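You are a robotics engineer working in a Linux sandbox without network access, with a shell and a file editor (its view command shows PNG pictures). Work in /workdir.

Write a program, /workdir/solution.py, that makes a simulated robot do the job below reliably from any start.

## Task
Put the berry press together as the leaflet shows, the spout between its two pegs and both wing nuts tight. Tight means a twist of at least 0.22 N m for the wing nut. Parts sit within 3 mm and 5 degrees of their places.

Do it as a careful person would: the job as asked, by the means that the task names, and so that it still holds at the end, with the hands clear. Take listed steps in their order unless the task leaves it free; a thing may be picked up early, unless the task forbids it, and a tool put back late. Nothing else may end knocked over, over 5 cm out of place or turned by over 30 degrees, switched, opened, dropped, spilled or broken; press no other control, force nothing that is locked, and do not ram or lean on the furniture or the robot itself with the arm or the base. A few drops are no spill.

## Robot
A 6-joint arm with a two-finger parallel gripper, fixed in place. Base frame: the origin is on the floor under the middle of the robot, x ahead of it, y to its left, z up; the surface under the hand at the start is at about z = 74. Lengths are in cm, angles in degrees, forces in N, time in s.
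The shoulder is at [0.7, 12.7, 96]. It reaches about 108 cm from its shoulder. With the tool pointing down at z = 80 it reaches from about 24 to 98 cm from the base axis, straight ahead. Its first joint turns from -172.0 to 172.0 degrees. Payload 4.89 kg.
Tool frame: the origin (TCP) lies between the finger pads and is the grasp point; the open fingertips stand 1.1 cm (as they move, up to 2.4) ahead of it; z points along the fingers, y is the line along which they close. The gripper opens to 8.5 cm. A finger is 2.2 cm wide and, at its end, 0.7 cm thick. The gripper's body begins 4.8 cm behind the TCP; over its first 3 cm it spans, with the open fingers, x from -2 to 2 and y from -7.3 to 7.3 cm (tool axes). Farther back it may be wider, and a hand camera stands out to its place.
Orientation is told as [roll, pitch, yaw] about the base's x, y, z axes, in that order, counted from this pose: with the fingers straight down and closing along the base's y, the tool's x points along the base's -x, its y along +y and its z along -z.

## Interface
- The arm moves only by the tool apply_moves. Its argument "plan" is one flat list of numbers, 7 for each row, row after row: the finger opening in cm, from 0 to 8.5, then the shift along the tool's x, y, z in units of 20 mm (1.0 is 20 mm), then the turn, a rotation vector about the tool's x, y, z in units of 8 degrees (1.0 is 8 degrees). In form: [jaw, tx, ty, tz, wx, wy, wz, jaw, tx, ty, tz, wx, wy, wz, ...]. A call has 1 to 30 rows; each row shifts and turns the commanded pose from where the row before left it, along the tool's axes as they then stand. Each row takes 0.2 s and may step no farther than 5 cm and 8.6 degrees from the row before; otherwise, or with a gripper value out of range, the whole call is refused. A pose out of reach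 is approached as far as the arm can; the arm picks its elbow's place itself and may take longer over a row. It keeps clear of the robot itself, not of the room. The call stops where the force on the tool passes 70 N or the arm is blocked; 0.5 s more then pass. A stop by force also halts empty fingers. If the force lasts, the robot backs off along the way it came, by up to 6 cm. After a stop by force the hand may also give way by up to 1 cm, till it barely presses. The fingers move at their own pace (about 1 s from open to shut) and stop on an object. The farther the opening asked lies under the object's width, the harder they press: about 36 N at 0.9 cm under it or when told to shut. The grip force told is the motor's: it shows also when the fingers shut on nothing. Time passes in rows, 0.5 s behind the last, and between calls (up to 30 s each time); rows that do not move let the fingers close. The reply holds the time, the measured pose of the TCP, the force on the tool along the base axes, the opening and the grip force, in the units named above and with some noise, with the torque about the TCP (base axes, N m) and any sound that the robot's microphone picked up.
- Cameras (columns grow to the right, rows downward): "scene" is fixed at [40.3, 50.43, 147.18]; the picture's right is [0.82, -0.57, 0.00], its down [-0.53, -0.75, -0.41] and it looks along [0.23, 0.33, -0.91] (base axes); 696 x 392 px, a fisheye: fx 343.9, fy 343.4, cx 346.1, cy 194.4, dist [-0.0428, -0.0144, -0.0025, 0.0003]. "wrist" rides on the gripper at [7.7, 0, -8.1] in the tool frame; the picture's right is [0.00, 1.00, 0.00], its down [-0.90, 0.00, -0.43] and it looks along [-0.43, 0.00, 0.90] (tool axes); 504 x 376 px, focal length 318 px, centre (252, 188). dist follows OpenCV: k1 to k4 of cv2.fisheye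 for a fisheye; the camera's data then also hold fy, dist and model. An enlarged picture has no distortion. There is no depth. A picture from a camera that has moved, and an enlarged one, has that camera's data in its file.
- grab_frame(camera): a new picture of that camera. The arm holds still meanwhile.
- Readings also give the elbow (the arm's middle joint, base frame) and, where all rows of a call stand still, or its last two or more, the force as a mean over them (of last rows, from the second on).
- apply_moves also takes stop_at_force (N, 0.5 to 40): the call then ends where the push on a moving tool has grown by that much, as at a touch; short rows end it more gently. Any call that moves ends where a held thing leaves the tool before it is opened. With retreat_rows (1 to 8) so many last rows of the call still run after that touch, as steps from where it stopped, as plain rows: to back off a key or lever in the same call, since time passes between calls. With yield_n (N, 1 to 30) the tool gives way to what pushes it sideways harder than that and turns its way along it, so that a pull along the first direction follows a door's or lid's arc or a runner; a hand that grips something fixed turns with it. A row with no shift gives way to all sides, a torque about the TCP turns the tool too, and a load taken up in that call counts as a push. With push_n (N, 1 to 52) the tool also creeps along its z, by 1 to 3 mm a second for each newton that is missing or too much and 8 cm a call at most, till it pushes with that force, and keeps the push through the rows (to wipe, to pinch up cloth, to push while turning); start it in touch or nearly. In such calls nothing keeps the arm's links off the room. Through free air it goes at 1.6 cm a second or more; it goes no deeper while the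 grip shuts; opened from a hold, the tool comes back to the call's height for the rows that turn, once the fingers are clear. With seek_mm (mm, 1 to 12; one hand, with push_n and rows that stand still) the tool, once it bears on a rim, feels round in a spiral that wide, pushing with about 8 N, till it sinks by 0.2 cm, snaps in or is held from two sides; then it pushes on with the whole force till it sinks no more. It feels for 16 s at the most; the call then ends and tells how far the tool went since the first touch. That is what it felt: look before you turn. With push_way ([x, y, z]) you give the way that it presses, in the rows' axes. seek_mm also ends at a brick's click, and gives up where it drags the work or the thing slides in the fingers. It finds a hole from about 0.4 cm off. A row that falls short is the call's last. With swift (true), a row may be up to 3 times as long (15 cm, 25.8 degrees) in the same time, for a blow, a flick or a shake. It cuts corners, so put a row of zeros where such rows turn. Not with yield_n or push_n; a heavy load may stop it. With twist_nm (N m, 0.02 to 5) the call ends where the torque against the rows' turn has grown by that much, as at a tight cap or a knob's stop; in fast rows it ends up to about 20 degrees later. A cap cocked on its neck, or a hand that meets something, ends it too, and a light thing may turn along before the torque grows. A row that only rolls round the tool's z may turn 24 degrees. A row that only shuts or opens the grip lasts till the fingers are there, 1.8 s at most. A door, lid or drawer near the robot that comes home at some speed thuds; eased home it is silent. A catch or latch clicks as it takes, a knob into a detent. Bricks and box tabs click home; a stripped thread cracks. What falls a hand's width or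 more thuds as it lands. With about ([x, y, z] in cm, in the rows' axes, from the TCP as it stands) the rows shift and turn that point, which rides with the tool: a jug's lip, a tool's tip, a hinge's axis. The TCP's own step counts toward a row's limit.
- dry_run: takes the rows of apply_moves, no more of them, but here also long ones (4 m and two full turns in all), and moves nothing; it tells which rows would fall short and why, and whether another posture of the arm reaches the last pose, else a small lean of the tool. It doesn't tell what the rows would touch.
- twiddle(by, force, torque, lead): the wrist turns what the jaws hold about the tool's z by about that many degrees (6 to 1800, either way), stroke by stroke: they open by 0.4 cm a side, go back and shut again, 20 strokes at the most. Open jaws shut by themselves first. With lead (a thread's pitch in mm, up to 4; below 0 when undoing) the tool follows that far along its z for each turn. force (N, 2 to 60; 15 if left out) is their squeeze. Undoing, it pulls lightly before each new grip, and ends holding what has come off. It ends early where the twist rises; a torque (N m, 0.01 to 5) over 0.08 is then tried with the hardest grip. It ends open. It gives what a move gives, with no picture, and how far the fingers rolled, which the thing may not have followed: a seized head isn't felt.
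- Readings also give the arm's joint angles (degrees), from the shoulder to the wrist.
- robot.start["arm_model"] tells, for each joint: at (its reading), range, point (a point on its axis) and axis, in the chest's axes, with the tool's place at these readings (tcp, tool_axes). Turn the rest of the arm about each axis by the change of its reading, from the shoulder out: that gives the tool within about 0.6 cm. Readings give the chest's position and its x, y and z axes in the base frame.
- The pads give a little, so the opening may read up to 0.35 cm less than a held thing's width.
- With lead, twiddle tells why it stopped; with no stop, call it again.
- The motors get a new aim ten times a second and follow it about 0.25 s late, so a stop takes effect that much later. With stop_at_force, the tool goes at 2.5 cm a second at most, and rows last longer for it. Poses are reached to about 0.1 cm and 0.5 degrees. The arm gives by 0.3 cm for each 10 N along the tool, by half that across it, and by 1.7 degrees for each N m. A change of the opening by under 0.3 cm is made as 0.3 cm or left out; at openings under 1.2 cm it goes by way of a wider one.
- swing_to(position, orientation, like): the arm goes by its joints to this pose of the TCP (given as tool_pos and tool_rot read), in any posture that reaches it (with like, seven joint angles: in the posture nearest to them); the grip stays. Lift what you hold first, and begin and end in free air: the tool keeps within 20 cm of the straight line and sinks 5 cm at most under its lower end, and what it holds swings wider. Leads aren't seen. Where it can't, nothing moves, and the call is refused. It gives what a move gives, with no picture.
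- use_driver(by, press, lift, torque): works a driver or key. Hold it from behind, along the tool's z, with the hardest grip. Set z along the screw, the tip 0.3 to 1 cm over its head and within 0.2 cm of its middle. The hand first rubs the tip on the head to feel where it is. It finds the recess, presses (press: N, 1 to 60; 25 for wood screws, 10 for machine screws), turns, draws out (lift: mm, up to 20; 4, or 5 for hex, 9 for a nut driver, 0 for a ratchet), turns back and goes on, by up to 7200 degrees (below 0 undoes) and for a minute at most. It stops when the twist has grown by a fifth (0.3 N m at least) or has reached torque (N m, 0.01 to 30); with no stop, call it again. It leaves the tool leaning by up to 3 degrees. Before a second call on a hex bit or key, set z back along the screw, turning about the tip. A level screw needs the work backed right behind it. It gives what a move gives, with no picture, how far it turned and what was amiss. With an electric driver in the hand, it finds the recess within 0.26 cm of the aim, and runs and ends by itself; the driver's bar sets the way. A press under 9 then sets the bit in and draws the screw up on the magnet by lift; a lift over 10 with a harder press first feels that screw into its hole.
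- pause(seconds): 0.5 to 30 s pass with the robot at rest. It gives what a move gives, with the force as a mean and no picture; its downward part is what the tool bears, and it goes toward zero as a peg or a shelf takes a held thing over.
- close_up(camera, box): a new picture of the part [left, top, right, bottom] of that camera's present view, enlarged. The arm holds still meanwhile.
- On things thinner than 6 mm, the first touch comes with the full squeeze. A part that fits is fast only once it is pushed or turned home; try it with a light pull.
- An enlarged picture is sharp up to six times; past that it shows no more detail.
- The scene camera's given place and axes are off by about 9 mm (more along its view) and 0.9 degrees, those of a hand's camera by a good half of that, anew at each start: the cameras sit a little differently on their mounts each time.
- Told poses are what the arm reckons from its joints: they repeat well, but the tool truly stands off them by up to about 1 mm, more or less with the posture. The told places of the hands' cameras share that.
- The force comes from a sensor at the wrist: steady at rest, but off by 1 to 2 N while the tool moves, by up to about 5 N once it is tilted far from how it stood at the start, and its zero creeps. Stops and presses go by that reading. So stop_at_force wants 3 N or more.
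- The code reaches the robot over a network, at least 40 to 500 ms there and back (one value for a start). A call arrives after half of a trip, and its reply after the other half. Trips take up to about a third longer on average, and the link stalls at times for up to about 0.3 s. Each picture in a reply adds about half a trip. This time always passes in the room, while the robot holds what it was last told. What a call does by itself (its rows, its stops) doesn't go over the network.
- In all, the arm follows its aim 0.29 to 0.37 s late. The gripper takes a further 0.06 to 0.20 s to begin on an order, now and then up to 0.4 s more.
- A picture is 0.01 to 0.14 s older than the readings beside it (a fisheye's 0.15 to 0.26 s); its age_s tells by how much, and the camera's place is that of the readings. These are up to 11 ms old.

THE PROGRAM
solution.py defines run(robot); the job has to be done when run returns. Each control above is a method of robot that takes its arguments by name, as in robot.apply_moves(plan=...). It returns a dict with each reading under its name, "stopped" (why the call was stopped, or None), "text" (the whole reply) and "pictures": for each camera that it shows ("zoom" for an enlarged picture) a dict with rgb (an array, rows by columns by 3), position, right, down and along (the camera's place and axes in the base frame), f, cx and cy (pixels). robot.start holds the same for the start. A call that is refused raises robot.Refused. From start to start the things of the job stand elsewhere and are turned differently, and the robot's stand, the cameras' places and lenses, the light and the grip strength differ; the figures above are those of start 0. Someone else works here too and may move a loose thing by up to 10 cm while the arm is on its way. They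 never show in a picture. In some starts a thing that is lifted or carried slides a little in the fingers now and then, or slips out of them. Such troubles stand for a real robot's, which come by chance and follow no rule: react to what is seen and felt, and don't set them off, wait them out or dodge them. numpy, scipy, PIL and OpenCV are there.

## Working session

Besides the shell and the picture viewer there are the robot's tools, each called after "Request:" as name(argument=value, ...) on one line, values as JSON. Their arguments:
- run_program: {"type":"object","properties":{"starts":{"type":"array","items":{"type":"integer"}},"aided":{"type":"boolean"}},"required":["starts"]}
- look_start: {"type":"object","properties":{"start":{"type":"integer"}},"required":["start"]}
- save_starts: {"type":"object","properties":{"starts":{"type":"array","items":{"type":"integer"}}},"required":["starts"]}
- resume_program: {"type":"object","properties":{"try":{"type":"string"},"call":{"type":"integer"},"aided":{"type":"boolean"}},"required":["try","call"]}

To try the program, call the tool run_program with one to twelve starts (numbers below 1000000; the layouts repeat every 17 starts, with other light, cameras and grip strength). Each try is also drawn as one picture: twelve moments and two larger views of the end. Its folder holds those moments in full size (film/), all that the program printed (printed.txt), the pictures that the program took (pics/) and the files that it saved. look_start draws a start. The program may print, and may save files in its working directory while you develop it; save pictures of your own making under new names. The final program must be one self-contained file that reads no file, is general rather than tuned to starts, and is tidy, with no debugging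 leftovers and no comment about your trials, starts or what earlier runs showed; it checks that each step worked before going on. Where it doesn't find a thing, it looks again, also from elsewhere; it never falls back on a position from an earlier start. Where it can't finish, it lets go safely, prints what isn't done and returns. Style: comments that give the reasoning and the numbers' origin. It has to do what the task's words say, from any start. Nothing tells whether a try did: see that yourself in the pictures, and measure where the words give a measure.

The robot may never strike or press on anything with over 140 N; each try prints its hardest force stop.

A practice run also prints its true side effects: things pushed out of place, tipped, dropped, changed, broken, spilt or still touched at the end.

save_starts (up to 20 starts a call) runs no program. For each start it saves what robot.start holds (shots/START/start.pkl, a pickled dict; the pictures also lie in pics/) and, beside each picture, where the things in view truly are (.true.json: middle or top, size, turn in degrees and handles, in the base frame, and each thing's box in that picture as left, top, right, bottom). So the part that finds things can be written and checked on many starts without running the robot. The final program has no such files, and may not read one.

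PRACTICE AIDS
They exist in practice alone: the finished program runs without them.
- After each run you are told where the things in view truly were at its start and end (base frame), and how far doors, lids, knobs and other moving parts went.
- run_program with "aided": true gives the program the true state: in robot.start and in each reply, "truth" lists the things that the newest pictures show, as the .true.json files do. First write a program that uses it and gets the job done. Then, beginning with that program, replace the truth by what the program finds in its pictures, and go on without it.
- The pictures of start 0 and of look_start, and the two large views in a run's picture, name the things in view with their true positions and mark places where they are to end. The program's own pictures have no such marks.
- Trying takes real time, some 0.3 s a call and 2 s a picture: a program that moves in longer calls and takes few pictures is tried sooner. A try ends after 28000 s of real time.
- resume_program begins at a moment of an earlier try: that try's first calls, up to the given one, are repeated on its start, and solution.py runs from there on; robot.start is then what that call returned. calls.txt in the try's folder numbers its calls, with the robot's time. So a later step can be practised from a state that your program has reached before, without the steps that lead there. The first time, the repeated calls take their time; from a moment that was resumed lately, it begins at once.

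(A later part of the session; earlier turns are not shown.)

```bash
cd /workdir && ls && wc -l src/*.py && cat build.sh && cat src/1_geometry.py src/2_shapes.py
```

```text
bak
build.sh
dev
ex.sh
lib0.py
lib1.py
lib2.py
pics
res.sh
runs
sb.sh
shots
solution.py
src
start0
tmp
  113 src/1_geometry.py
  254 src/2_shapes.py
  302 src/3_arm.py
  398 src/4_eye.py
  269 src/5_scene.py
  567 src/6_job.py
 1903 total
#!/bin/bash
# ./build.sh [extra files...] : concatenates the sources (and development extras) into solution.py
cd /workdir; cat src/[0-9]_*.py "$@" > solution.py
"""Puts the berry press together: pan, eight staves, hoop, ram, beam and two wing nuts.

Lengths are in cm, angles in degrees, and poses are 4 x 4 matrices in the robot's base frame.
Everything is found with the wrist camera: first roughly by colour, then to a few tenths of a
millimetre by fitting the edges of the parts' known shapes to the pictures.
"""
from collections import namedtuple
from itertools import combinations, islice, product

import cv2
import numpy as np
from scipy.ndimage import gaussian_filter1d, maximum_filter1d
from scipy.spatial.transform import Rotation

TABLE = 74.0                                  # height of the work surface, as the task gives it
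EX, EY, UP = np.eye(3)


class Setback(Exception):
    """A step went wrong in a way that another attempt may mend."""


class NoWay(Setback):
    """A move was not begun, since the arm has no clear way."""


# ---------------------------------------------------------------------------------------------
# Poses
# ---------------------------------------------------------------------------------------------

def norm(v):
    return np.linalg.norm(v, axis=-1)


def unit(v):
    return v / np.maximum(norm(v), 1e-9)[..., None]


def wrap(angle, period=360.0):
    return (angle + period / 2) % period - period / 2


def along(angle):
    """The level unit vector at that bearing."""
    return np.array([np.cos(np.radians(angle)), np.sin(np.radians(angle)), 0.0])


def bearing(v):
    return np.degrees(np.arctan2(v[1], v[0]))


def shift(v):
    pose = np.eye(4)
    pose[:3, 3] = v
    return pose


def turn(vector):
    """The pose that turns about the origin by a rotation vector."""
    pose = np.eye(4)
    pose[:3, :3] = cv2.Rodrigues(np.radians(np.asarray(vector, float)))[0]
    return pose


def rotvec(pose):
    """The rotation vector of a pose; exact for small turns too."""
    r = pose[:3, :3]
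    axis = np.array([r[2, 1] - r[1, 2], r[0, 2] - r[2, 0], r[1, 0] - r[0, 1]]) / 2
    if norm(axis) < 1e-6 and np.trace(r) < 0:
        return np.degrees(cv2.Rodrigues(r)[0].ravel())
    return unit(axis) * np.degrees(np.arctan2(norm(axis), (np.trace(r) - 1) / 2))


def flat(x, y, z, yaw=0.0):
    return shift([x, y, z]) @ turn(UP * yaw)


def place(pose):
    return pose[:3, 3]


def yaw_of(pose):
    return bearing(pose[:3, 0])


def tilt_of(pose):
    return np.degrees(np.arccos(np.clip(pose[2, 2], -1, 1)))


def lean_of(axis):
    """The rotation vector that tips the vertical into this direction."""
    side = np.cross(UP, axis)
    return unit(side) * np.degrees(np.arctan2(norm(side), axis[2]))


def moved(pose, points):
    return np.asarray(points, float) @ pose[:3, :3].T + pose[:3, 3]


def at(point, pose):
    """The same orientation at another place."""
    return shift(point - place(pose)) @ pose


inv = np.linalg.inv
DOWN = np.diag([-1.0, 1.0, -1.0, 1.0])        # the tool at zero roll, pitch and yaw


def tool_pose(x, y, z, yaw=0.0, lean=0.0):
    """Fingers down, closing across the yaw; a positive lean points them ahead along the yaw."""
    return flat(x, y, z, yaw) @ DOWN @ turn(-EY * lean)


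# ---------------------------------------------------------------------------------------------
# Shapes. All sizes were measured on the parts, from many pictures, to about 0.2 mm.
# Each shape has its origin in the middle of its foot.
# ---------------------------------------------------------------------------------------------

PLATE_TOP = 2.6
ROD_X, ROD_TOP = 10.4, 21.6
PEGS = [(s * x, y) for s in (1, -1) for x, y in ((6.15, 6.15), (7.12, -4.99), (1.7, -8.94))]
POCKET_RADIUS, POCKET_FLOOR = 5.7, 0.4
STAVE_LENGTH = 11.0
HOLDER_SLOTS = [flat(x, y, 0.8, 90) for x in (-7.5, -2.5, 2.5, 7.5) for y in (-3.4, 3.4)]
HOOP_SEAT = 9.0                               # the hoop's foot over the staves' feet
RAM_SEAT, RAM_HEIGHT = 2.24, 12.0             # the ram stands on the pan's middle plate
BEAM_SEAT, BEAM_HEIGHT = PLATE_TOP + RAM_SEAT + RAM_HEIGHT, 2.2
WING = [(1.05, 0.29), (2.055, 0.66), (2.474, 2.075), (1.784, 2.45), (0.9, 1.35)]


def polygon(sides, apothem, x=0.0, y=0.0):
    """Corners of a regular polygon that has a flat towards +x."""
    radius = apothem / np.cos(np.pi / sides)
    return [[x, y] + radius * along((k + 0.5) * 360 / sides)[:2] for k in range(sides)]


def rectangle(half_x, half_y, x=0.0, y=0.0):
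    return [(x + half_x * i, y + half_y * j) for i, j in ((1, -1), (1, 1), (-1, 1), (-1, -1))]


class Shape:
    """A part as convex solids (for collisions and hidden lines) and as points on its edges.

    An edge point is a row of: place, direction, the normals of the two faces that meet there,
    the radius by which the edge is rounded, and whether it shows when both faces are seen.
    A point with no faces lies on the axis of a rod and stands for one side of its outline.
    """

    def __init__(self):
        self.solids, self.corners, self.edges = [], [], np.zeros((0, 14))

    def solid(self, outline, low, high, pose=np.eye(4)):
        outline = np.array(outline, float)
        sides = unit(np.roll(outline, -1, 0) - outline)
        normals = np.vstack([np.c_[sides[:, 1], -sides[:, 0], 0 * sides[:, 0]], UP, -UP])
        offsets = np.r_[(normals[:-2, :2] * outline).sum(1), high, -low]
        self.solids.append(np.c_[normals, -offsets] @ inv(pose))
        self.corners.append(moved(pose, [(*p, z) for z in (low, high) for p in outline]))

    def line(self, a, b, face1, face2, radius=0.0, crease=False, spacing=0.7):
        a, b = np.array(a, float), np.array(b, float)
        count = max(2, round(norm(b - a) / spacing))
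        rows = [[*(a + (b - a) * (k + 1) / (count + 1)), *unit(b - a), *face1, *face2, radius,
                 crease] for k in range(count)]
        self.edges = np.vstack([self.edges, rows])

    def circle(self, x, y, z, radius, up=1, out=1, crease=False, count=32):
        rows = [[*([x, y, z] + radius * e), *np.cross(UP, e), *(e * out), *(UP * up), 0, crease]
                for e in map(along, np.arange(count) * 360 / count)]
        self.edges = np.vstack([self.edges, rows])

    def rod(self, x, y, low, high, radius, spacing=1.0):
        for side in (1, -1):
            self.line([x, y, low], [x, y, high], 0 * UP, 0 * UP, side * radius, spacing=spacing)

    def octagon(self, z, apothem, up=1, out=1, crease=False, half=None):
        half = half or apothem * np.tan(np.pi / 8)
        for e in map(along, range(0, 360, 45)):
            middle, side = e * apothem + UP * z, np.cross(UP, e) * half
            self.line(middle - side, middle + side, e * out, UP * up, 0, crease)

    def box(self, middle, half, radius=0.0, crease=False, spacing=(0.8, 0.8, 0.8)):
        self.solid(rectangle(*half[:2], *middle[:2]), middle[2] - half[2], middle[2] + half[2])
        for i, s, t in product(range(3), (1, -1), (1, -1)):
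            way, face1, face2 = np.roll(np.eye(3), -i, 0) * [[1], [s], [t]]
            centre, reach = middle + (face1 + face2) * half, way * (half[i] - radius)
            self.line(centre - reach, centre + reach, face1, face2, radius, crease, spacing[i])


def base_shape():
    shape = Shape()
    shape.box([0, 0, PLATE_TOP / 2], [12.5, 9.5, PLATE_TOP / 2], 0.3)
    shape.edges = shape.edges[shape.edges[:, 2] > 0]     # its shadow blurs the plate's foot
    for x in (ROD_X, -ROD_X):
        shape.solid(polygon(8, 0.46, x), PLATE_TOP, ROD_TOP)
        shape.rod(x, 0, 4, 15.5, 0.5)
        shape.rod(x, 0, 16.5, ROD_TOP - 0.2, 0.5, spacing=0.6)
        shape.circle(x, 0, 3.43, 1.1, crease=True, count=14)
        shape.circle(x, 0, ROD_TOP, 0.4, crease=True, count=10)
    for x, y in PEGS:
        shape.solid(polygon(6, 0.36, x, y), PLATE_TOP, 4.1)
        shape.rod(x, y, PLATE_TOP, 3.7, 0.4, spacing=0.3)
    return shape


def pan_shape():
    """The spout points along -y; the pockets lie between the two octagons."""
    shape = Shape()
    shape.solid(polygon(24, 8.1), 0, 2.2)
    shape.solid(rectangle(1.2, 1.9, 0, -10), 0, 1.35)
    shape.circle(0, 0, 2.85, 8.22, crease=True, count=72)
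    shape.circle(0, 0, 2.85, 7.85, out=-1, crease=True, count=72)
    shape.octagon(2.62, 6.7)
    shape.octagon(2.24, 4.95, crease=True, half=1.8)
    for half, z, up, out in ((1.2, 1.35, UP, 1), (1.2, 0, -UP, 1), (0.9, 1.35, UP, -1)):
        end = np.array([0, -10.7 - half, z])  # dense, since only the spout tells the pan's turn
        shape.line(end - half * EX, end + half * EX, -EY * out, up, 0, z > 0, spacing=0.17)
        for side in (EX, -EX):
            shape.line(end + half * side, [0, -8.4, z] + half * side, side * out, up, 0, z > 0,
                       spacing=0.17)
    return shape


def stave_shape():
    shape = Shape()
    shape.box([0, 0, STAVE_LENGTH / 2], [1.9, 0.5, STAVE_LENGTH / 2], 0.15, True, (0.2, 0.1, 0.5))
    long_edges = np.abs(shape.edges[:, 5]) > 0.5
    shape.edges[long_edges, 13] = 0           # the light differs too little from side to side
    return shape


def holder_shape():
    shape = Shape()
    shape.box([0, 0, 0.4], [9.5, 6.0, 0.4])
    shape.solid(rectangle(8.8, 5.8), 0.8, 2.8)
    return shape


def hoop_shape():
    shape = Shape()
    for yaw in range(0, 360, 45):
        wall = [(5.35, -2.216), (6.65, -2.755), (6.65, 2.755), (5.35, 2.216)]
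        shape.solid(wall, 2.0, 2.3, turn(UP * yaw))
        shape.solid(rectangle(0.2, 2.6, 6.45), 0, 2.0, turn(UP * yaw))
    shape.octagon(2.3, 6.65)
    shape.octagon(0, 6.65, up=-1)
    shape.octagon(2.3, 5.35, out=-1)
    shape.octagon(2.0, 5.35, up=-1, out=-1)
    return shape


def ram_shape():
    shape = Shape()
    shape.solid(polygon(24, 4.88), 0, 1.83)
    shape.solid(polygon(16, 1.57), 1.83, RAM_HEIGHT)
    shape.circle(0, 0, 1.83, 4.92, count=48)
    shape.circle(0, 0, 0, 4.92, up=-1, count=48)
    shape.circle(0, 0, RAM_HEIGHT, 1.6, crease=True, count=24)
    shape.rod(0, 0, 2.2, RAM_HEIGHT, 1.6, spacing=0.5)
    return shape


def beam_shape():
    shape = Shape()
    shape.box([0, 0, BEAM_HEIGHT / 2], [12.4, 1.8, BEAM_HEIGHT / 2], 0.1, spacing=(0.9, 0.25, 0.4))
    for x in (ROD_X, -ROD_X):
        shape.circle(x, 0, BEAM_HEIGHT, 0.57, out=-1, crease=True, count=20)
    return shape


def nut_shape():
    """The wings stand along x."""
    shape = Shape()
    shape.solid(polygon(16, 1.03), 0, 1.33)
    shape.circle(0, 0, 1.33, 1.05, crease=True, count=24)
    shape.circle(0, 0, 0, 1.05, up=-1, count=24)
    shape.circle(0, 0, 1.33, 0.55, out=-1, crease=True, count=16)
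    shape.rod(0, 0, 0, 1.33, 1.05, spacing=0.3)
    for yaw in (0, 180):
        upright = turn(UP * yaw) @ turn(EX * 90)
        shape.solid(WING, -0.18, 0.18, upright)
        for a, b, side in ((WING[k], WING[k + 1], s) for k in range(4) for s in (1, -1)):
            rim = unit(moved(upright, [b[1] - a[1], a[0] - b[0], 0]))
            shape.line(*moved(upright, [(*a, side * 0.18), (*b, side * 0.18)]), rim,
                       moved(upright, UP * side), crease=True, spacing=0.25)
    return shape


def leaflet_shape():
    """An A3 card that leans back on a prop; its printed side faces -y."""
    shape = Shape()
    shape.solid([(0, 0), (19.3, 0), (13.5, 26.5)], -21, 21, turn(UP * 90) @ turn(EX * 90))
    top = np.array([0, 13.5, 26.5])
    front = np.cross(EX, unit(top))
    for s, height in ((-1, 0), (1, 1)):
        shape.line(s * 21 * EX, s * 21 * EX + top, front, s * EX, crease=True, spacing=1.5)
        shape.line(top * height - 21 * EX, top * height + 21 * EX, front, s * unit(top),
                   crease=True, spacing=1.5)
    return shape


BASE, PAN, STAVE, HOLDER = base_shape(), pan_shape(), stave_shape(), holder_shape()
HOOP, RAM, BEAM, NUT = hoop_shape(), ram_shape(), beam_shape(), nut_shape()
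LEAFLET = leaflet_shape()


def end_over_end(shape):
    """Staves and beam are the same upside down."""
    return shift(UP * np.vstack(shape.corners)[:, 2].max()) @ turn(EX * 180)


class Thing:
    """One object in the room, at the pose where it is believed to be."""

    def __init__(self, name, shape, pose):
        self.name, self.shape, self.pose = name, shape, pose
        self.handled = False                  # once it was, it may lie any way up

    def on_table(self, pose):
        """The pose, raised or lowered till the thing touches the table."""
        return shift(UP * (TABLE - moved(pose, np.vstack(self.shape.corners))[:, 2].min())) @ pose

    def points(self):
        return moved(self.pose, self.shape.edges[:, :3])

    def corners(self):
        return moved(self.pose, np.vstack(self.shape.corners))

    def middle(self):
        return (self.corners().min(0) + self.corners().max(0)) / 2

    def planes(self):
        back = inv(self.pose)
        return [solid @ back for solid in self.shape.solids]


def carry(group, pose):
    """Gives the first thing a new pose; the others keep their places on it."""
    step = pose @ inv(group[0].pose)
    for thing in group:
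        thing.pose = step @ thing.pose


class Solids:
    """Many convex solids in one array, for quick tests of distance and of sight."""

    def __init__(self, solids):
        self.planes = np.vstack(solids)
        self.starts = np.cumsum([0] + [len(solid) for solid in solids[:-1]])

    def heights(self, points):
        return points @ self.planes[:, :3].T + self.planes[:, 3]

    def distance(self, points):
        """How far each point is from the nearest solid; it errs short off corners."""
        return np.maximum.reduceat(self.heights(points), self.starts, 1).min(1)

    def hide(self, points, eye, shrink):
        """Which points the solids, made smaller by shrink, hide from the eye."""
        here, there = self.heights(points) + shrink, self.heights(eye) + shrink
        crossing = here / np.where(np.abs(here - there) < 1e-9, 1e-9, here - there)
        enter = np.where(here > 0, np.where(there > 0, 2, crossing), 0)
        leave = np.where((here <= 0) & (there > 0), crossing, 1)
        return (np.maximum.reduceat(enter, self.starts, 1)
                < np.minimum.reduceat(leave, self.starts, 1)).any(1)
```

```bash
cd /workdir && cat src/3_arm.py src/4_eye.py
```

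```text
# ---------------------------------------------------------------------------------------------
# The arm
# ---------------------------------------------------------------------------------------------

CAMERA_AT = np.array([7.7, 0.0, -8.1])        # in the tool frame, from the robot's description
CAMERA_WAY = unit(np.array([-0.43, 0.0, 0.90]))
ROLL_LIMIT = 171.0                            # the last joint ends at 175 degrees
MARGINS = (3.0, 1.5)                          # room kept round everything on the way: wish, need


def fingertip(opening):
    """How far the fingertips stand ahead of the TCP; found by touching the table."""
    return np.interp(opening, [0, 2.6, 5, 7, 8.5], [2.46, 2.42, 2.14, 1.66, 1.13])


def hand_balls(opening):
    """Fingers, links, body and camera as rows of x, y, z and radius in the tool frame."""
    half, tip = opening / 2, fingertip(opening)
    side = [(x, half + 0.35, tip - 0.35, 0.35) for x in (-0.8, 0, 0.8)]
    side += [(x, half + 0.7, tip - back, 0.7) for x in (-0.5, 0.5) for back in (1.2, 2.3, 3.4)]
    side += [(0, half + 1.3, tip - 5.0, 1.5), (0, 2.9 + 0.5 * half, -4.6, 1.9),
             (0, 4.3 + 0.25 * half, -7.0, 2.1)]
    middle = [(0, 0, -7, 2.4), (0, 0, -10.5, 4.3), (0, 0, -14, 4.3), (0, 0, -17.5, 4.5),
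              (-4, 0, -12, 2.5), (5.5, 0, -12, 2.2)]
    side += [(x, 0.75, z, 1.15) for x, z in ((7.35, -8.5), (8.7, -9.1), (8, -9.8), (9.35, -10.5))]
    return np.array(side + [(x, -y, z, r) for x, y, z, r in side] + middle)


def finger_solids(opening):
    """What the fingers hide from the camera, a little enlarged."""
    half, tip = opening / 2, fingertip(opening)
    shape = Shape()
    for s in (1, -1):
        shape.solid(rectangle(1.3, 0.9, 0, s * (half + 0.75)), tip - 4, tip + 0.2)
        shape.solid(rectangle(2.1, 4.0, 0, s * (half + 3.85)), -7.5, tip - 3.3)
    return shape


class Linkage:
    """Closed-form inverse kinematics of the six joints, with lengths from robot.start."""

    def __init__(self, start):
        model = start['arm_model']
        points = np.array(model['point']) + start['chest position']
        across = np.array(model['axis'][1])
        self.root = points[0]
        self.upper_side, self.fore_side, self.wrist_side = (points[[1, 3, 5]] - self.root) @ across
        self.upper = norm(np.cross(points[3] - points[1], across))
        self.fore = norm(np.cross(points[4] - points[3], across))
        self.wrist = abs((points[6] - points[5]) @ model['axis'][5])
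        self.hand = (model['tcp'] - np.array(model['point'][5])) @ model['axis'][6]

    def heading(self, pose):
        """The first joint's angle for a pose of the tool."""
        out = place(pose) - self.hand * pose[:3, 2] - self.root
        return bearing(out) - np.degrees(np.arcsin(min(1, self.wrist_side / norm(out[:2]))))

    def solve(self, pose):
        """The last joint's angle, the spare reach and balls round the links; None out of reach."""
        wrist = place(pose) - self.hand * pose[:3, 2]
        ahead = along(self.heading(pose))
        left = np.cross(UP, ahead)
        spoke = unit(np.cross(pose[:3, 2], left))
        roll = np.degrees(np.arctan2(pose[:3, 1] @ spoke, -pose[:3, 0] @ spoke))
        end = wrist - self.wrist * spoke - self.root
        x, z = end @ ahead, end[2]
        span = np.hypot(x, z)
        spare = self.upper + self.fore - span
        if spare < 0.5 or x < 10:
            return None
        rise = np.arctan2(z, x) + np.arccos((self.upper ** 2 + span ** 2 - self.fore ** 2)
                                            / (2 * self.upper * span))
        if rise > np.radians(112):            # leaning back further, the elbow meets the body
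            return None
        elbow = self.root + self.upper * (np.cos(rise) * ahead + np.sin(rise) * UP)
        fore_end = self.root + x * ahead + z * UP
        links = [(self.root + self.upper_side * left, elbow + self.upper_side * left, 8),
                 (elbow + self.fore_side * left, fore_end + self.fore_side * left, 10),
                 (fore_end, fore_end + self.wrist_side * left, 3),
                 (fore_end + self.wrist_side * left, wrist, 3)]
        centres = np.vstack([np.linspace(a, b, count) for a, b, count in links])
        return roll, spare, np.c_[centres, np.full(len(centres), 6.8)]    # the links' thickness


class Arm:
    """Moves the tool. Rows are steps from the commanded pose, so that pose is tracked here."""

    def __init__(self, robot, things):
        self.robot, self.things = robot, things
        self.linkage = Linkage(robot.start)
        self.reading = robot.start
        self.aim = self.pose
        self.jaw = 8.5
        self.held, self.hold, self.width = None, None, 0.0    # hold: its pose in the tool frame

    @property
    def pose(self):
        roll, pitch, yaw = self.reading['tool_rot']
        return flat(*self.reading['tool_pos'], yaw) @ turn(EY * pitch) @ turn(EX * roll) @ DOWN

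    @property
    def gap(self):
        return self.reading['finger_gap']

    @property
    def roll(self):
        return self.reading['joint angles'][-1]

    def note(self, reading):
        """Takes in a reply, and notices when the held thing has gone."""
        self.reading = reading
        if self.held is None:
            return
        self.held.pose = self.pose @ self.hold
        if self.gap < self.width - 0.45 or 'left the tool' in (reading['stopped'] or ''):
            lost, self.held, self.aim = self.held, None, self.pose
            lost.pose = lost.on_table(lost.pose)
            raise Setback(f'the {lost.name} slipped out of the fingers')

    # ----- plain moves

    def line(self, start, goal, step, angle, ease=False):
        """Poses along a straight line, turning the way that the last joint allows."""
        def split(pose):
            lean, middle = lean_of(-pose[:3, 2]), self.linkage.heading(pose)
            yaw = middle + wrap(yaw_of(turn(-lean) @ pose @ DOWN) - middle)
            return np.r_[place(pose), lean, yaw]

        a, b = split(start), split(goal)
        size = max(norm(b[:3] - a[:3]) / step, norm(b[3:] - a[3:]) / angle, 1e-3)
        count = int(np.ceil(1.6 * size + 1 if ease else size))
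        shares = np.arange(1, count + 1) / count
        if ease:                              # the arm lags its aim: stop at corners, not cut them
            shares = (1 - np.cos(np.pi * shares)) / 2
        return [shift(c[:3]) @ turn(c[3:6]) @ turn(UP * c[6]) @ DOWN
                for c in a + np.outer(shares, b - a)]

    def rows(self, path):
        steps = [inv(a) @ b for a, b in zip([self.aim] + path, path)]
        return [float(v) for s in steps for v in (self.jaw, *place(s) / 2, *rotvec(s) / 8)]

    def follow(self, path, **stops):
        """Runs a path; tells whether one of the stops that were asked for ended it."""
        for first in range(0, len(path), 30):
            part = path[first:first + 30]
            reading = self.robot.apply_moves(plan=self.rows(part), **stops)
            self.aim = part[-1]
            self.note(reading)
            if reading['stopped'] or 'out of reach' in reading['text']:
                self.aim = self.pose
                if stops and 'asked' in (reading['stopped'] or ''):
                    return True
                raise Setback(f"the arm stopped short ({reading['stopped'] or 'out of reach'})")
        return False

    def move(self, goal, step=4.4):
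        self.follow(self.line(self.aim, goal, step, 7.8, ease=True))

    def rise(self, height, step=2.0):
        self.move(shift(UP * height) @ self.aim, step)

    def settle(self, goal, within=0.05):
        """Moves to the goal and takes out what the joints' friction leaves of the way."""
        if not np.allclose(goal, self.aim):
            self.move(goal, 2.0)
        for _ in range(3):
            miss = place(goal) - place(self.pose)
            twist = rotvec(goal @ inv(self.pose))
            if norm(miss) < within and norm(twist) < 5 * within:
                break
            self.follow([at(place(self.aim) + miss, turn(twist) @ self.aim)])
            self.aim = goal

    def touch(self, goal, force, step=0.3):
        """Goes slowly towards the goal; tells whether it met something on the way.

        The force reading can jump as the tool starts, so a stop far from the goal is tried again.
        """
        for _ in range(2):
            met = self.follow(self.line(self.aim, goal, step, 2.0), stop_at_force=force)
            if not met or norm(place(goal) - place(self.pose)) < 0.9:
                break
        return met

    def twist(self, angle, pitch, step, **stops):
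        """Rolls about the tool's axis, clockwise from above, and follows a thread down."""
        shares = np.linspace(0, angle, int(np.ceil(abs(angle) / step)) + 1)[1:]
        return self.follow([self.aim @ flat(0, 0, pitch * a / 360, a) for a in shares], **stops)

    def rest(self):
        """A reading whose forces are means, taken after they have settled."""
        self.note(self.robot.pause(seconds=1.5))
        return self.reading

    def grip(self, opening):
        self.jaw = opening
        self.follow([self.aim])

    def let_go(self, opening):
        self.held = None
        self.grip(opening)

    # ----- moves that keep clear of the things

    def obstacles(self, skip=(), floor=TABLE):
        table = np.array([[0, 0, 1, -floor]])
        return Solids([table] + [solid for thing in self.things for solid in thing.planes()
                                 if thing is not self.held and thing not in skip])

    def room(self, pose, obstacles, opening, cargo=None):
        """The least distance of arm, hand and cargo from the obstacles; -inf out of reach."""
        solved = self.linkage.solve(pose)
        if solved is None or abs(solved[0]) > ROLL_LIMIT:
            return -np.inf
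        hand = hand_balls(opening)
        if cargo is not None:
            hand = np.vstack([hand, cargo])
        balls = np.vstack([solved[2], np.c_[moved(pose, hand[:, :3]), hand[:, 3]]])
        if (balls[:, 2] - balls[:, 3]).min() < TABLE - 0.1:
            return -np.inf
        return (obstacles.distance(balls[:, :3]) - balls[:, 3]).min()

    def ease(self, pose):
        """0 to 1: how far a pose is from the end of the reach (6 cm) and of the roll (25 deg)."""
        roll, spare, _ = self.linkage.solve(pose)
        return min(1, spare / 6, (ROLL_LIMIT - abs(roll)) / 25)

    def cargo(self):
        if self.held is None:
            return None
        points = moved(self.hold, self.held.shape.edges[::2, :3])
        return np.c_[points, np.full(len(points), 0.1)]

    def routes(self, goal):
        """Lists of corners from here to the goal, shortest first: straight, or up and over."""
        def above(pose, height, back):
            inward = -unit(place(pose) * [1, 1, 0])
            return at(np.r_[place(pose)[:2], max(height, pose[2, 3])] + inward * back, pose)

        found = [[goal]]
        heights = np.arange(min(self.aim[2, 3], goal[2, 3]), TABLE + 48, 3.0)
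        for height, back1, back2 in product(heights, (0, 7, 16, -7), (0, 7, 16, -7)):
            up, down = above(self.aim, height, back1), above(goal, height, back2)
            if self.linkage.solve(up) is None or self.linkage.solve(down) is None:
                continue
            found.append([up, down, goal])
            if back1 == back2 or 0 in (back1, back2):
                halfway = self.line(up, down, 1e3, 1e3, ease=True)[0]
                for radius in (46, 60):       # round the front of the press, or clear of the body
                    way = along((bearing(place(up)) + bearing(place(down))) / 2) * radius
                    found.append([up, at(way + UP * halfway[2, 3], halfway), down, goal])

        def length(corners):
            points = np.array([place(pose) for pose in [self.aim] + corners])
            return norm(np.diff(points, axis=0)).sum() + 3 * len(corners)
        return sorted(found, key=length)

    def travel(self, goal, step=4.4):
        """Goes to the goal by the shortest of the routes that is clear of all known things."""
        obstacles, cargo = self.obstacles(), self.cargo()
        opening = max(self.gap, self.jaw)
        near_start, near_goal = (self.room(end, obstacles, opening, cargo) - 0.15
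                                 for end in (self.aim, goal))
        if not np.isfinite(near_goal):
            raise NoWay('a pose is out of reach')
        known = {}

        def funnel(pose, end, room):          # a tight place is left and entered steeply
            aside = norm((pose - end)[:2, 3]) + 0.15 * norm(rotvec(pose @ inv(end)))
            return room + 0.4 * aside

        def clear(a, b, margin):
            key = (a.tobytes(), b.tobytes(), margin)
            if key not in known:
                poses = self.line(a, b, 1.5, 6.0)
                known[key] = all(self.room(pose, obstacles, opening, cargo)
                                 >= min(funnel(pose, a, near_start) if a is self.aim else margin,
                                        funnel(pose, b, near_goal) if b is goal else margin, margin)
                                 for pose in poses[::5] + poses)
            return known[key]

        for margin, corners in product(MARGINS, self.routes(goal)):
            legs = [(a, b) for a, b in zip([self.aim] + corners, corners)
                    if not np.allclose(a, b, atol=1e-3)]
            if not all(clear(a, b, margin) for a, b in legs):
                continue
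            path = [pose for a, b in legs for pose in self.line(a, b, step, 7.8, ease=True)]
            sparse = path[::-(len(path) // 30 + 1)][::-1]
            if not path or 'fall short' not in self.robot.dry_run(plan=self.rows(sparse))['text']:
                self.follow(path)
                return
        raise NoWay('there is no clear way for the arm')


def viewing_pose(target, distance, yaw, lean=0.0):
    """The tool pose that has the target in the middle of the part of the picture that the
    fingers leave free, which lies 12 degrees over the camera's axis."""
    pose = tool_pose(0, 0, 0, yaw, lean)
    way = moved(pose @ turn(EY * 12), CAMERA_WAY)
    return at(target - way * distance - moved(pose, CAMERA_AT), pose)


# ---------------------------------------------------------------------------------------------
# Seeing
# ---------------------------------------------------------------------------------------------

def ramp(values, low, high):
    return np.clip((values - low) / (high - low), 0, 1)


def lookup(image, pixels, outside=0.0):
    pixels = pixels.astype(np.float32)
    return cv2.remap(image, pixels[..., 0], pixels[..., 1], cv2.INTER_LINEAR,
                     borderValue=outside)


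class View:
    """A picture of the wrist camera, with the told poses of camera and tool."""

    def __init__(self, picture, tool, opening):
        self.image = picture['rgb'].astype(np.float32)
        self.size = np.array(self.image.shape[1::-1])
< truncated lines 323-437 >
...n + lookup(mask, pixels)
            cuts[colour, height] = (total + 0.03) / (seen + 0.1)    # unseen counts as 0.3
        scores = []
        for yaw in pattern.yaws:
            kernels = {key: np.zeros((2 * half + 1,) * 2, np.float32) for key in cuts}
            for colour, height, points, weight in pattern.layers:
                cells = np.round(points @ turn(UP * yaw)[:2, :2].T / cell).astype(int) + half
                np.add.at(kernels[colour, height], tuple(cells.T[::-1]), weight / len(points))
            scores.append(sum(cv2.filter2D(cuts[key], -1, kernels[key]) for key in cuts))
        best, yaws = np.max(scores, 0), np.argmax(scores, 0)
        best[(np.hypot(x - middle[0], y - middle[1]) > reach) | (np.hypot(x, y) > 125)] = -1
        found = []
        for _ in range(count):
            k = np.unravel_index(best.argmax(), best.shape)
            found.append((best[k], flat(x[k], y[k], TABLE, pattern.yaws[yaws[k]])))
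            best[np.hypot(x - x[k], y - y[k]) < size] = -1
        return found

    def search_freely(self, views, thing, middle, reach):
        """Poses, best first, in which the thing fills most of its colour in all the views.

        Many random poses start at points on which the views agree, and each climbs by trial.
        """
        outlines = [Outline(view, thing, self.things, self.mount) for view in views]
        others, random, count = self.arm.obstacles([thing], floor=0), self.random, 160
        ticks, seeds = np.arange(-reach, reach, min(1.2, reach / 16)), []
        x, y = np.meshgrid(middle[0] + ticks, middle[1] + ticks)
        for height in np.arange(0.5, ROD_TOP, 0.9):
            grid = np.dstack([x, y, 0 * x + TABLE + height])
            votes = sum(outline.votes(grid, 0.7)[0] for outline in outlines).ravel()
            seeds += [(votes[k] - 0.03 * height, *grid.reshape(-1, 3)[k])
                      for k in np.argsort(-votes)[:count]]
        seeds = np.array(sorted(seeds, reverse=True))[:, 1:]
        seeds = seeds[others.distance(seeds) > 0][:count]
        if len(seeds) < count:
            return []

        body = filling(thing.shape, random)
        centre = body.mean(0)
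        body = body - centre
        levers = np.sqrt(body.var(0).sum() - body.var(0))

        def rate(axes, centres, slack):
            clouds = body @ axes.swapaxes(1, 2) + centres[:, None]
            lift = UP * np.maximum(TABLE - clouds[..., 2].min(1), 0)[:, None]
            marks = [outline.votes(clouds + lift[:, None], slack) for outline in outlines]
            return sum(votes.mean(1) * size for votes, size in marks), centres + lift

        axes = Rotation.random(count, random).as_matrix()
        axes[::3] = Rotation.from_rotvec(np.outer(random.uniform(0, 7, count), UP)).as_matrix()[::3]
        centres = seeds - (axes @ body[random.integers(len(body), size=count), :, None])[..., 0]
        for slack in levers.max() * np.geomspace(0.3, 0.02, 40):
            steps = random.normal(size=(count, 12, 6)) * np.geomspace(0.1, 3, 12)[:, None] * slack
            steps[:, 0] = 0
            turned = Rotation.from_rotvec(steps[..., 3:].reshape(-1, 3) / levers).as_matrix()
            axes = np.repeat(axes, 12, 0) @ turned
            scores, centres = rate(axes, (centres[:, None] + steps[..., :3]).reshape(-1, 3), slack)
            best = scores.reshape(count, 12).argmax(1) + 12 * np.arange(count)
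            axes, centres, scores = axes[best], centres[best], scores[best]

        found = []
        for k in np.argsort(-scores):
            guess = Thing(thing.name, thing.shape, shift(centres[k] - axes[k] @ centre))
            guess.pose[:3, :3] = axes[k]
            if (scores[k] > max(0, 0.6 * scores.max()) and others.distance(guess.points()).min() > -0.7
                    and all(norm(guess.corners()[:, None] - other.corners()).min(1).max() > 0.8
                            for other in found)):
                found.append(guess)
        return [guess.pose for guess in found]

    # ----- exact poses, by edges

    def edge_marks(self, view, thing, others, reach):
        """Looks across each edge point of the thing that is in sight, for steps in the picture.

        Gives the points, the directions looked along, and for each point the distances (cm)
        and the clearness (0 to 1) of the four best steps, and how exact such a distance is.
        """
        eye, edges = place(view.told @ self.mount), thing.shape.edges
        sharp = moved(thing.pose, edges[:, :3])
        way, face1, face2 = (edges[:, k:k + 3] @ thing.pose[:3, :3].T for k in (3, 6, 9))
        sight, faces = unit(eye - sharp), face1 + face2
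        across = unit(np.cross(way, sight))
        across[(across * faces).sum(1) < 0] *= -1
        front1, front2, rod = (face1 * sight).sum(1), (face2 * sight).sum(1), norm(faces) < 0.1
        crease = (edges[:, 13] > 0) & (front1 > 0) & (front2 > 0)
        points = sharp + edges[:, 12:13] * (np.where(crease[:, None], unit(faces), across) - faces)
        shown = rod | crease | (front1 * front2 < 0)
        pixels = view.project(points, self.mount)
        shown &= ((pixels > 5) & (pixels < view.size - 6)).all(1)
        shown &= np.abs((way * sight).sum(1)) < 0.98
        shown &= ~Solids(thing.planes()).hide(np.where(rod[:, None], points, sharp), eye, 0.03)
        shown &= ~Solids(others + view.fingers.planes()).hide(points + 0.3 * sight, eye, -0.05)
        points, across, way, pixels = points[shown], across[shown], way[shown], pixels[shown]
        if len(points) == 0:
            return points, across, np.zeros((0, 4)), np.zeros((0, 4)), np.zeros((0, 1))

        tangent = unit(view.project(points + 0.01 * way, self.mount) - pixels)
        normal = tangent[:, ::-1] * [-1, 1]
        scale = ((view.project(points + 0.01 * across, self.mount) - pixels) * normal).sum(1) * 100
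        steps = np.arange(-(n := int(2 * reach * np.median(np.abs(scale))) + 8), n + 1) / 2
        lines = pixels[:, None] + steps[:, None] * normal[:, None]
        profile = np.mean([lookup(view.image, lines + k * tangent[:, None], (np.nan,) * 3)
                           for k in (-2, -1, 0, 1, 2)], 0)
        slope = np.nan_to_num(norm(gaussian_filter1d(profile, 1.6, axis=1, order=1)))
        peaks = np.where(slope >= maximum_filter1d(slope, 5, axis=1), slope, 0)
        peaks[:, [0, 1, -2, -1]] = 0
        rows, best = np.arange(len(points))[:, None], np.argsort(-peaks, 1)[:, :4]
        best = np.clip(best, 1, len(steps) - 2)
        left, top, right = (slope[rows, best + k] for k in (-1, 0, 1))
        offsets = steps[best] + 0.25 * (left - right) / np.minimum(left - 2 * top + right, -1e-6)
        contrast = peaks[rows, best] / (np.nan_to_num(profile.mean(2))[rows, best] + 40)
        scale = scale[:, None]
        return (points, across, offsets / scale, ramp(contrast, 0.008, 0.04),
                np.hypot(0.03, 0.45 / scale))

    def fit(self, views, group, spread, frame=None, mount_spread=(0,) * 6):
        """Moves a group of things as one till their edges lie on those in the views.

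        spread tells how far off the pose may be, in shifts along and turns about the axes of
        frame (level ones at the first thing's foot if left out); with mount_spread the camera's
        mount is fitted too. Gives the share of the edges in sight that were found.
        """
        frame = shift(place(group[0].pose)) if frame is None else frame
        spread = np.r_[spread, mount_spread] * np.tile(np.repeat([1, np.pi / 180], 3), 2)
        others = [[solid for other in self.things if other is not thing for solid in other.planes()]
                  for thing in group]
        local = moved(inv(frame), group[0].points())
        levers = np.sqrt(norm(local)[:, None] ** 2 - local ** 2).max(0)
        reach = max(spread[:3]) + max(levers * spread[3:6]) + max(spread[6:9]) + 40 * max(spread[9:])
        total = np.zeros(12)                  # in units of the spread
        for stage, window in enumerate((reach, min(reach, 0.25), 0.12)):
            found = []
            for view, (thing, hiding) in product(views, zip(group, others)):
                points, across, *marks = self.edge_marks(view, thing, hiding, window)
                camera = view.told @ self.mount
                slopes = [sign * v @ axes[:3, :3] for sign, axes in ((1, frame), (-1, camera))
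                          for v in (across, np.cross(points - place(axes), across))]
                found.append([np.hstack(slopes) * spread, *marks])
            found = [np.vstack(column) for column in zip(*found)]
            if len(found[0]) < 12:
                return 0.0
            change, agree = self.best_change(*found, total, window, stage == 0)
            total += change
            change = change * spread
            step = frame @ shift(change[:3]) @ turn(np.degrees(change[3:6])) @ inv(frame)
            carry(group, step @ group[0].pose)
            self.mount = self.mount @ shift(change[6:9]) @ turn(np.degrees(change[9:]))
        return agree.mean()

    def best_fit(self, views, group, starts, spread, frame=None):
        """Fits from several poses of the first thing, and the best result once more, closely.

        A highlight beside an edge can pass for it, so staying near the first pose gets a bonus.
        """
        carry(group, starts[0])
        results = [(self.fit(views, group, np.array(spread) / 3, frame) + 0.05, group[0].pose)]
        for start in starts:
            carry(group, start)
            results.append((self.fit(views, group, spread, frame), group[0].pose))
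        carry(group, max(results, key=lambda result: result[0])[1])
        return self.fit(views, group, np.array(spread) / 3, frame)

    def best_change(self, slopes, offsets, clear, exact, total, window, widely):
        """The change that puts most points on a clear step: the best of many guesses, each
        improved by least squares with ever less patience for points that lie off."""
        def match(changes, width):
            misses = offsets - (changes @ slopes.T)[..., None]
            return misses, clear * np.exp(-0.5 * (misses / width) ** 2)

        guesses = np.zeros((1, 12))
        if widely:
            tried = self.random.uniform(-1, 1, (2000, 12))
            scores = np.concatenate([match(part, np.hypot(window / 8, exact))[1].max(2).sum(1)
                                     for part in np.split(tried, 20)])
            guesses = np.vstack([guesses, tried[np.argsort(-scores)[:11]]])
        for slack in window / 4 * 0.65 ** np.arange(10):
            width = np.hypot(slack, exact)
            misses, weights = match(guesses, width)
            nearest = weights.argmax(2)[..., None]
            misses, weights = (np.take_along_axis(v, nearest, 2)[..., 0] for v in (misses, weights))
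            weighted = slopes.T * weights[:, None] / (3 * width.T) ** 2   # neighbours err alike
            pull = weighted @ misses[..., None] - 4 * (total + guesses)[..., None]
            guesses = guesses + np.linalg.solve(weighted @ slopes + 4 * np.eye(12), pull)[..., 0]
        agree = match(guesses, 1.5 * exact)[1].max(2)
        best = agree.sum(1).argmax()
        return guesses[best], agree[best]


def filling(shape, random, count=70):
    """Points all over the coloured part of a shape; of the pan, that is only its rim."""
    if shape is PAN:
        return np.array([along(360 * k / count) * 8.03 + UP * 2.8 for k in range(count)])
    corners = np.vstack(shape.corners)
    points = random.uniform(corners.min(0), corners.max(0), (20000, 3))
    depth = -Solids(shape.solids).distance(points)
    points, spread = points[(depth > 0) & (depth < 0.2)], [0]
    nearest = np.full(len(points), np.inf)
    while len(spread) < count:
        nearest = np.minimum(nearest, norm(points - points[spread[-1]]))
        spread.append(nearest.argmax())
    return points[spread]


COLOURS = {BASE: 'green', HOOP: 'green', PAN: 'blue', NUT: 'brass',
           STAVE: 'wood', HOLDER: 'wood', RAM: 'wood', BEAM: 'wood'}


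class Pattern:
    """Where a part shows its colour (positive weights) and where not, at some heights.

    The search tries the yaws. Colour leaves some doubt, so the edges are then fitted from
    each of the variants, which are poses of the part in the pattern's frame.
    """

    def __init__(self, yaws, variants, *layers):
        self.yaws, self.variants = list(yaws), variants
        self.layers = [(colour, height, np.array(points), weight)
                       for colour, height, points, weight in layers]


def turns(period=360, step=360):
    return [turn(UP * yaw) for yaw in range(0, period, step)]


def ring(*radii):
    return [along(a)[:2] * r for r in radii for a in np.arange(0, 360, 20 / max(r, 1))]


def patch(half_x, half_y, x=0.0, y=0.0):
    return list(product(x + np.linspace(-half_x, half_x, int(4 * half_x) + 2),
                        y + np.linspace(-half_y, half_y, int(4 * half_y) + 2)))


def border(half_x, half_y):
    return [p for p in patch(half_x, half_y) if abs(p[0]) > half_x - 0.6 or abs(p[1]) > half_y - 0.6]


PATTERNS = {
    BASE: Pattern(range(0, 180, 4), turns(), ('green', 1.6, patch(12.2, 9.2), 0.5),
                  ('green', 1.6, border(12.2, 9.2), 0.5), ('green', 1.6, border(14, 11), -1)),
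    PAN: Pattern([0], turns(360, 15),             # the rim is thin, so it shows faintly
                 ('blue', 2.85, ring(8.03), 4), ('blue', 2.85, ring(6.8, 9.2), -4)),
    HOOP: Pattern([0], turns(45, 9), ('green', 1.5, ring(5.8, 6.3), 1),
                  ('green', 1.5, ring(2, 4), -0.5), ('green', 1.5, ring(8), -0.5)),
    RAM: Pattern([0], turns(), ('wood', 1.0, ring(2, 3.5, 4.5), 0.6),
                 ('wood', 1.0, ring(6, 6.5), -1), ('wood', 6.0, ring(0.5, 1.2), 0.2),
                 ('wood', 11.0, ring(0.5, 1.2), 0.2)),
    BEAM: Pattern(range(0, 180, 3), [shift(EX * x) for x in (0, -2.4, -1.2, 1.2, 2.4)],
                  ('wood', 1.1, patch(12.2, 1.6), 1), ('wood', 1.1, border(13.8, 3.2), -1)),
    NUT: Pattern(range(0, 180, 12), turns(180, 20), ('brass', 0.8, ring(0.8), 0.75),
                 ('brass', 1.6, patch(0.4, 0, 1.7) + patch(0.4, 0, -1.7), 0.5),
                 ('brass', 0.8, ring(3.5), -1.25)),
    HOLDER: Pattern(range(0, 180, 4), turns(), ('wood', 0.8, patch(9.2, 5.7), 0.5),
                    ('wood', 0.8, border(9.2, 5.7), 0.5), ('wood', 0.8, border(10.8, 7.3), -1)),
    LEAFLET: Pattern(range(0, 360, 4), turns(),   # a white card with three dark drawings
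                     ('white', 4.6, [p for x in (-18, 0, 18) for p in patch(2.5, 0.5, x, 2.3)], 0.6),
                     ('white', 4.6, patch(2.5, 0.5, -10, 2.3) + patch(3, 0.5, 10, 2.3), -0.6),
                     ('white', 4.6, patch(0.6, 0.5, -23, 2.3) + patch(0.6, 0.5, 23, 2.3), -0.2),
                     ('white', 19, patch(0.6, 0.3, -19.8, 9.6) + patch(0.6, 0.3, 19.8, 9.6), 0.4),
                     ('white', 19, [(-15.3, 9.6), (-23, 9.6), (23, 9.6)], -0.3)),
}
```

```bash
cd /workdir && sed -n 15,140p src/4_eye.py
```

```text
class View:
    """A picture of the wrist camera, with the told poses of camera and tool."""

    def __init__(self, picture, tool, opening):
        self.image = picture['rgb'].astype(np.float32)
        self.size = np.array(self.image.shape[1::-1])
        self.focal, self.centre = picture['f'], np.array([picture['cx'], picture['cy']]) - 0.5
        u, _, vt = np.linalg.svd(np.c_[picture['right'], picture['down'], picture['along']])
        self.told = shift(picture['position'])
        self.told[:3, :3] = u @ vt
        self.tool = tool
        self.fingers = Thing('fingers', finger_solids(opening), tool)
        self.colours = None

    def project(self, points, mount):
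        local = moved(inv(self.told @ mount), points)
        return local[..., :2] / np.maximum(local[..., 2:], 0.1) * self.focal + self.centre

    def colour(self, name):
        """How much each pixel looks like a material, judged against the grey of the table.

        In the logs of red/green and green/blue, the paint lies near (-0.4, 0.3), the wood near
        (0.35, 0.35), brass near (0.4, 1.0), the pan's rim near (-0.1, -0.5), and the red wall,
        which must count as none of them, near (0.7, 0.15).
        """
        if self.colours is None:
            logs = np.log(cv2.GaussianBlur(self.image, (0, 0), 0.7) + 8)
            a, b, light = logs[..., 0] - logs[..., 1], logs[..., 1] - logs[..., 2], logs[..., 1]
            grey = (np.abs(a) < 0.2) & (np.abs(b) < 0.2) & (light > 4)
            if grey.mean() > 0.2:
                a, b = a - np.median(a[grey]), b - np.median(b[grey])
            self.colours = {
                'green': ramp(b - a, 0.25, 0.5) * ramp(-a, 0.08, 0.2),
                'wood': (ramp(a + b, 0.25, 0.45) * ramp(b - 0.35 * a, 0, 0.08)
                         * ramp(a, 0.05, 0.15) * ramp(b, 0.9, 0.7)),
                'brass': ramp(b, 0.45, 0.8),
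                'blue': ramp(-b, 0.1, 0.35),
                'white': ramp(light, 4.6, 5.55) * ramp(np.hypot(a, b), 0.3, 0.1)}
        return self.colours[name]

    def cover(self, things, mount):
        """For each pixel, the top of the highest of the things' solids that it shows, or 0."""
        cover = np.zeros(self.image.shape[:2], np.float32)
        solids = [moved(thing.pose, corners) for thing in things for corners in thing.shape.corners]
        for corners in sorted(solids, key=lambda corners: corners[:, 2].max()):
            pixels = np.round(self.project(corners, mount)).astype(np.int32)
            cv2.fillConvexPoly(cover, cv2.convexHull(pixels), corners[:, 2].max())
        return cover


class Outline:
    """Where a view shows a thing's colour, apart from what the other known things explain."""

    def __init__(self, view, thing, things, mount):
        self.view, self.mount, colour = view, mount, COLOURS[thing.shape]
        others = [other for other in things + [view.fingers] if other is not thing]
        alike = [other for other in others if COLOURS.get(other.shape, colour) == colour]
        brush = np.ones((2 * int(view.focal / 120) + 1,) * 2, np.uint8)     # half a degree each way
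        self.cover = cv2.dilate(view.cover(others, mount) + 10 * view.cover(alike, mount), brush)
        bare = (view.colour(colour) < 0.4) | (self.cover > 5 * TABLE)
        self.away = cv2.distanceTransform(np.uint8(bare), cv2.DIST_L2, 3).clip(0, 1e3) / view.focal

    def votes(self, clouds, slack):
        """For clouds of points: 1 where a point lies on the colour, down to -1 where it lies
        more than slack off, and 0 where it can't be seen; and how large each cloud looks."""
        pixels = self.view.project(clouds, self.mount)
        depth = norm(clouds - place(self.view.told))
        votes = 2 / (1 + (lookup(self.away, pixels) * depth / slack) ** 2) - 1
        votes *= clouds[..., 2] > lookup(self.cover, pixels, 10 * TABLE) - 0.2
        u, v = (pixels - pixels.mean(1, keepdims=True)).T * depth.mean(1) / self.view.focal
        return votes, np.sqrt(np.abs(u.var(0) * v.var(0) - (u * v).mean(0) ** 2))


class Eye:
    def __init__(self, arm):
        self.arm, self.things = arm, arm.things
        self.mount = np.eye(4)                # from the camera's told pose to its true one
        self.random = np.random.default_rng(0)
        self.wide = None

    def snap(self):
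        self.wide = self.view_of(self.arm.robot.grab_frame(camera='wrist'), 'wrist')
        return self.wide

    def zoom(self, points, margin=1.0):
        """A picture of the points, enlarged as far as they allow."""
        wide = self.wide                      # any earlier picture tells how the camera sits
        points = moved(wide.tool @ inv(self.arm.pose), points)
        pixels = wide.project(points, self.mount)
        pad = margin * wide.focal / np.median(norm(points - place(wide.told)))
        low, high = (np.clip(p, 0, wide.size) for p in (pixels.min(0) - pad, pixels.max(0) + pad))
        share = max(((high - low) / wide.size).max(), 1 / 6)     # sharp up to six times
        if share > 0.85:
            return self.snap()
        corner = np.clip((low + high - share * wide.size) / 2, 0, (1 - share) * wide.size)
        box = [int(v) for v in (*corner, *(corner + share * wide.size))]
        return self.view_of(self.arm.robot.close_up(camera='wrist', box=box), 'zoom')

    def view_of(self, reply, name):
        return View(reply['pictures'][name], self.arm.pose, self.arm.gap)

    # ----- rough places, by colour

    def search(self, views, pattern, middle, reach, count=1):
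        """The best places for a pattern on the table within reach of the middle.

        Each layer of the pattern is compared with a level cut through the room at its height,
        as the views show it on average. So what lies higher or lower than the part, such as
        a table's legs, is smeared and scores badly. Gives pairs of a score and a pose.
        """
        size = max(np.abs(points).max() for _, _, points, _ in pattern.layers)
        cell = max(0.35, size / 32)
        half, ticks = int(size * 1.42 / cell) + 1, np.arange(-reach - size, reach + size, cell)
        x, y = np.meshgrid(middle[0] + ticks, middle[1] + ticks)
        masks, cuts = [np.float32(view.cover([view.fingers], self.mount) == 0) for view in views], {}
        for colour, height in {layer[:2] for layer in pattern.layers}:
            grid, total, seen = np.dstack([x, y, 0 * x + TABLE + height]), 0, 0
            for view, mask in zip(views, masks):
                pixels = view.project(grid, self.mount)
                total = total + lookup(view.colour(colour) * mask, pixels)
                seen = seen + lookup(mask, pixels)
            cuts[colour, height] = (total + 0.03) / (seen + 0.1)    # unseen counts as 0.3
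        scores = []
        for yaw in pattern.yaws:
            kernels = {key: np.zeros((2 * half + 1,) * 2, np.float32) for key in cuts}
            for colour, height, points, weight in pattern.layers:
```

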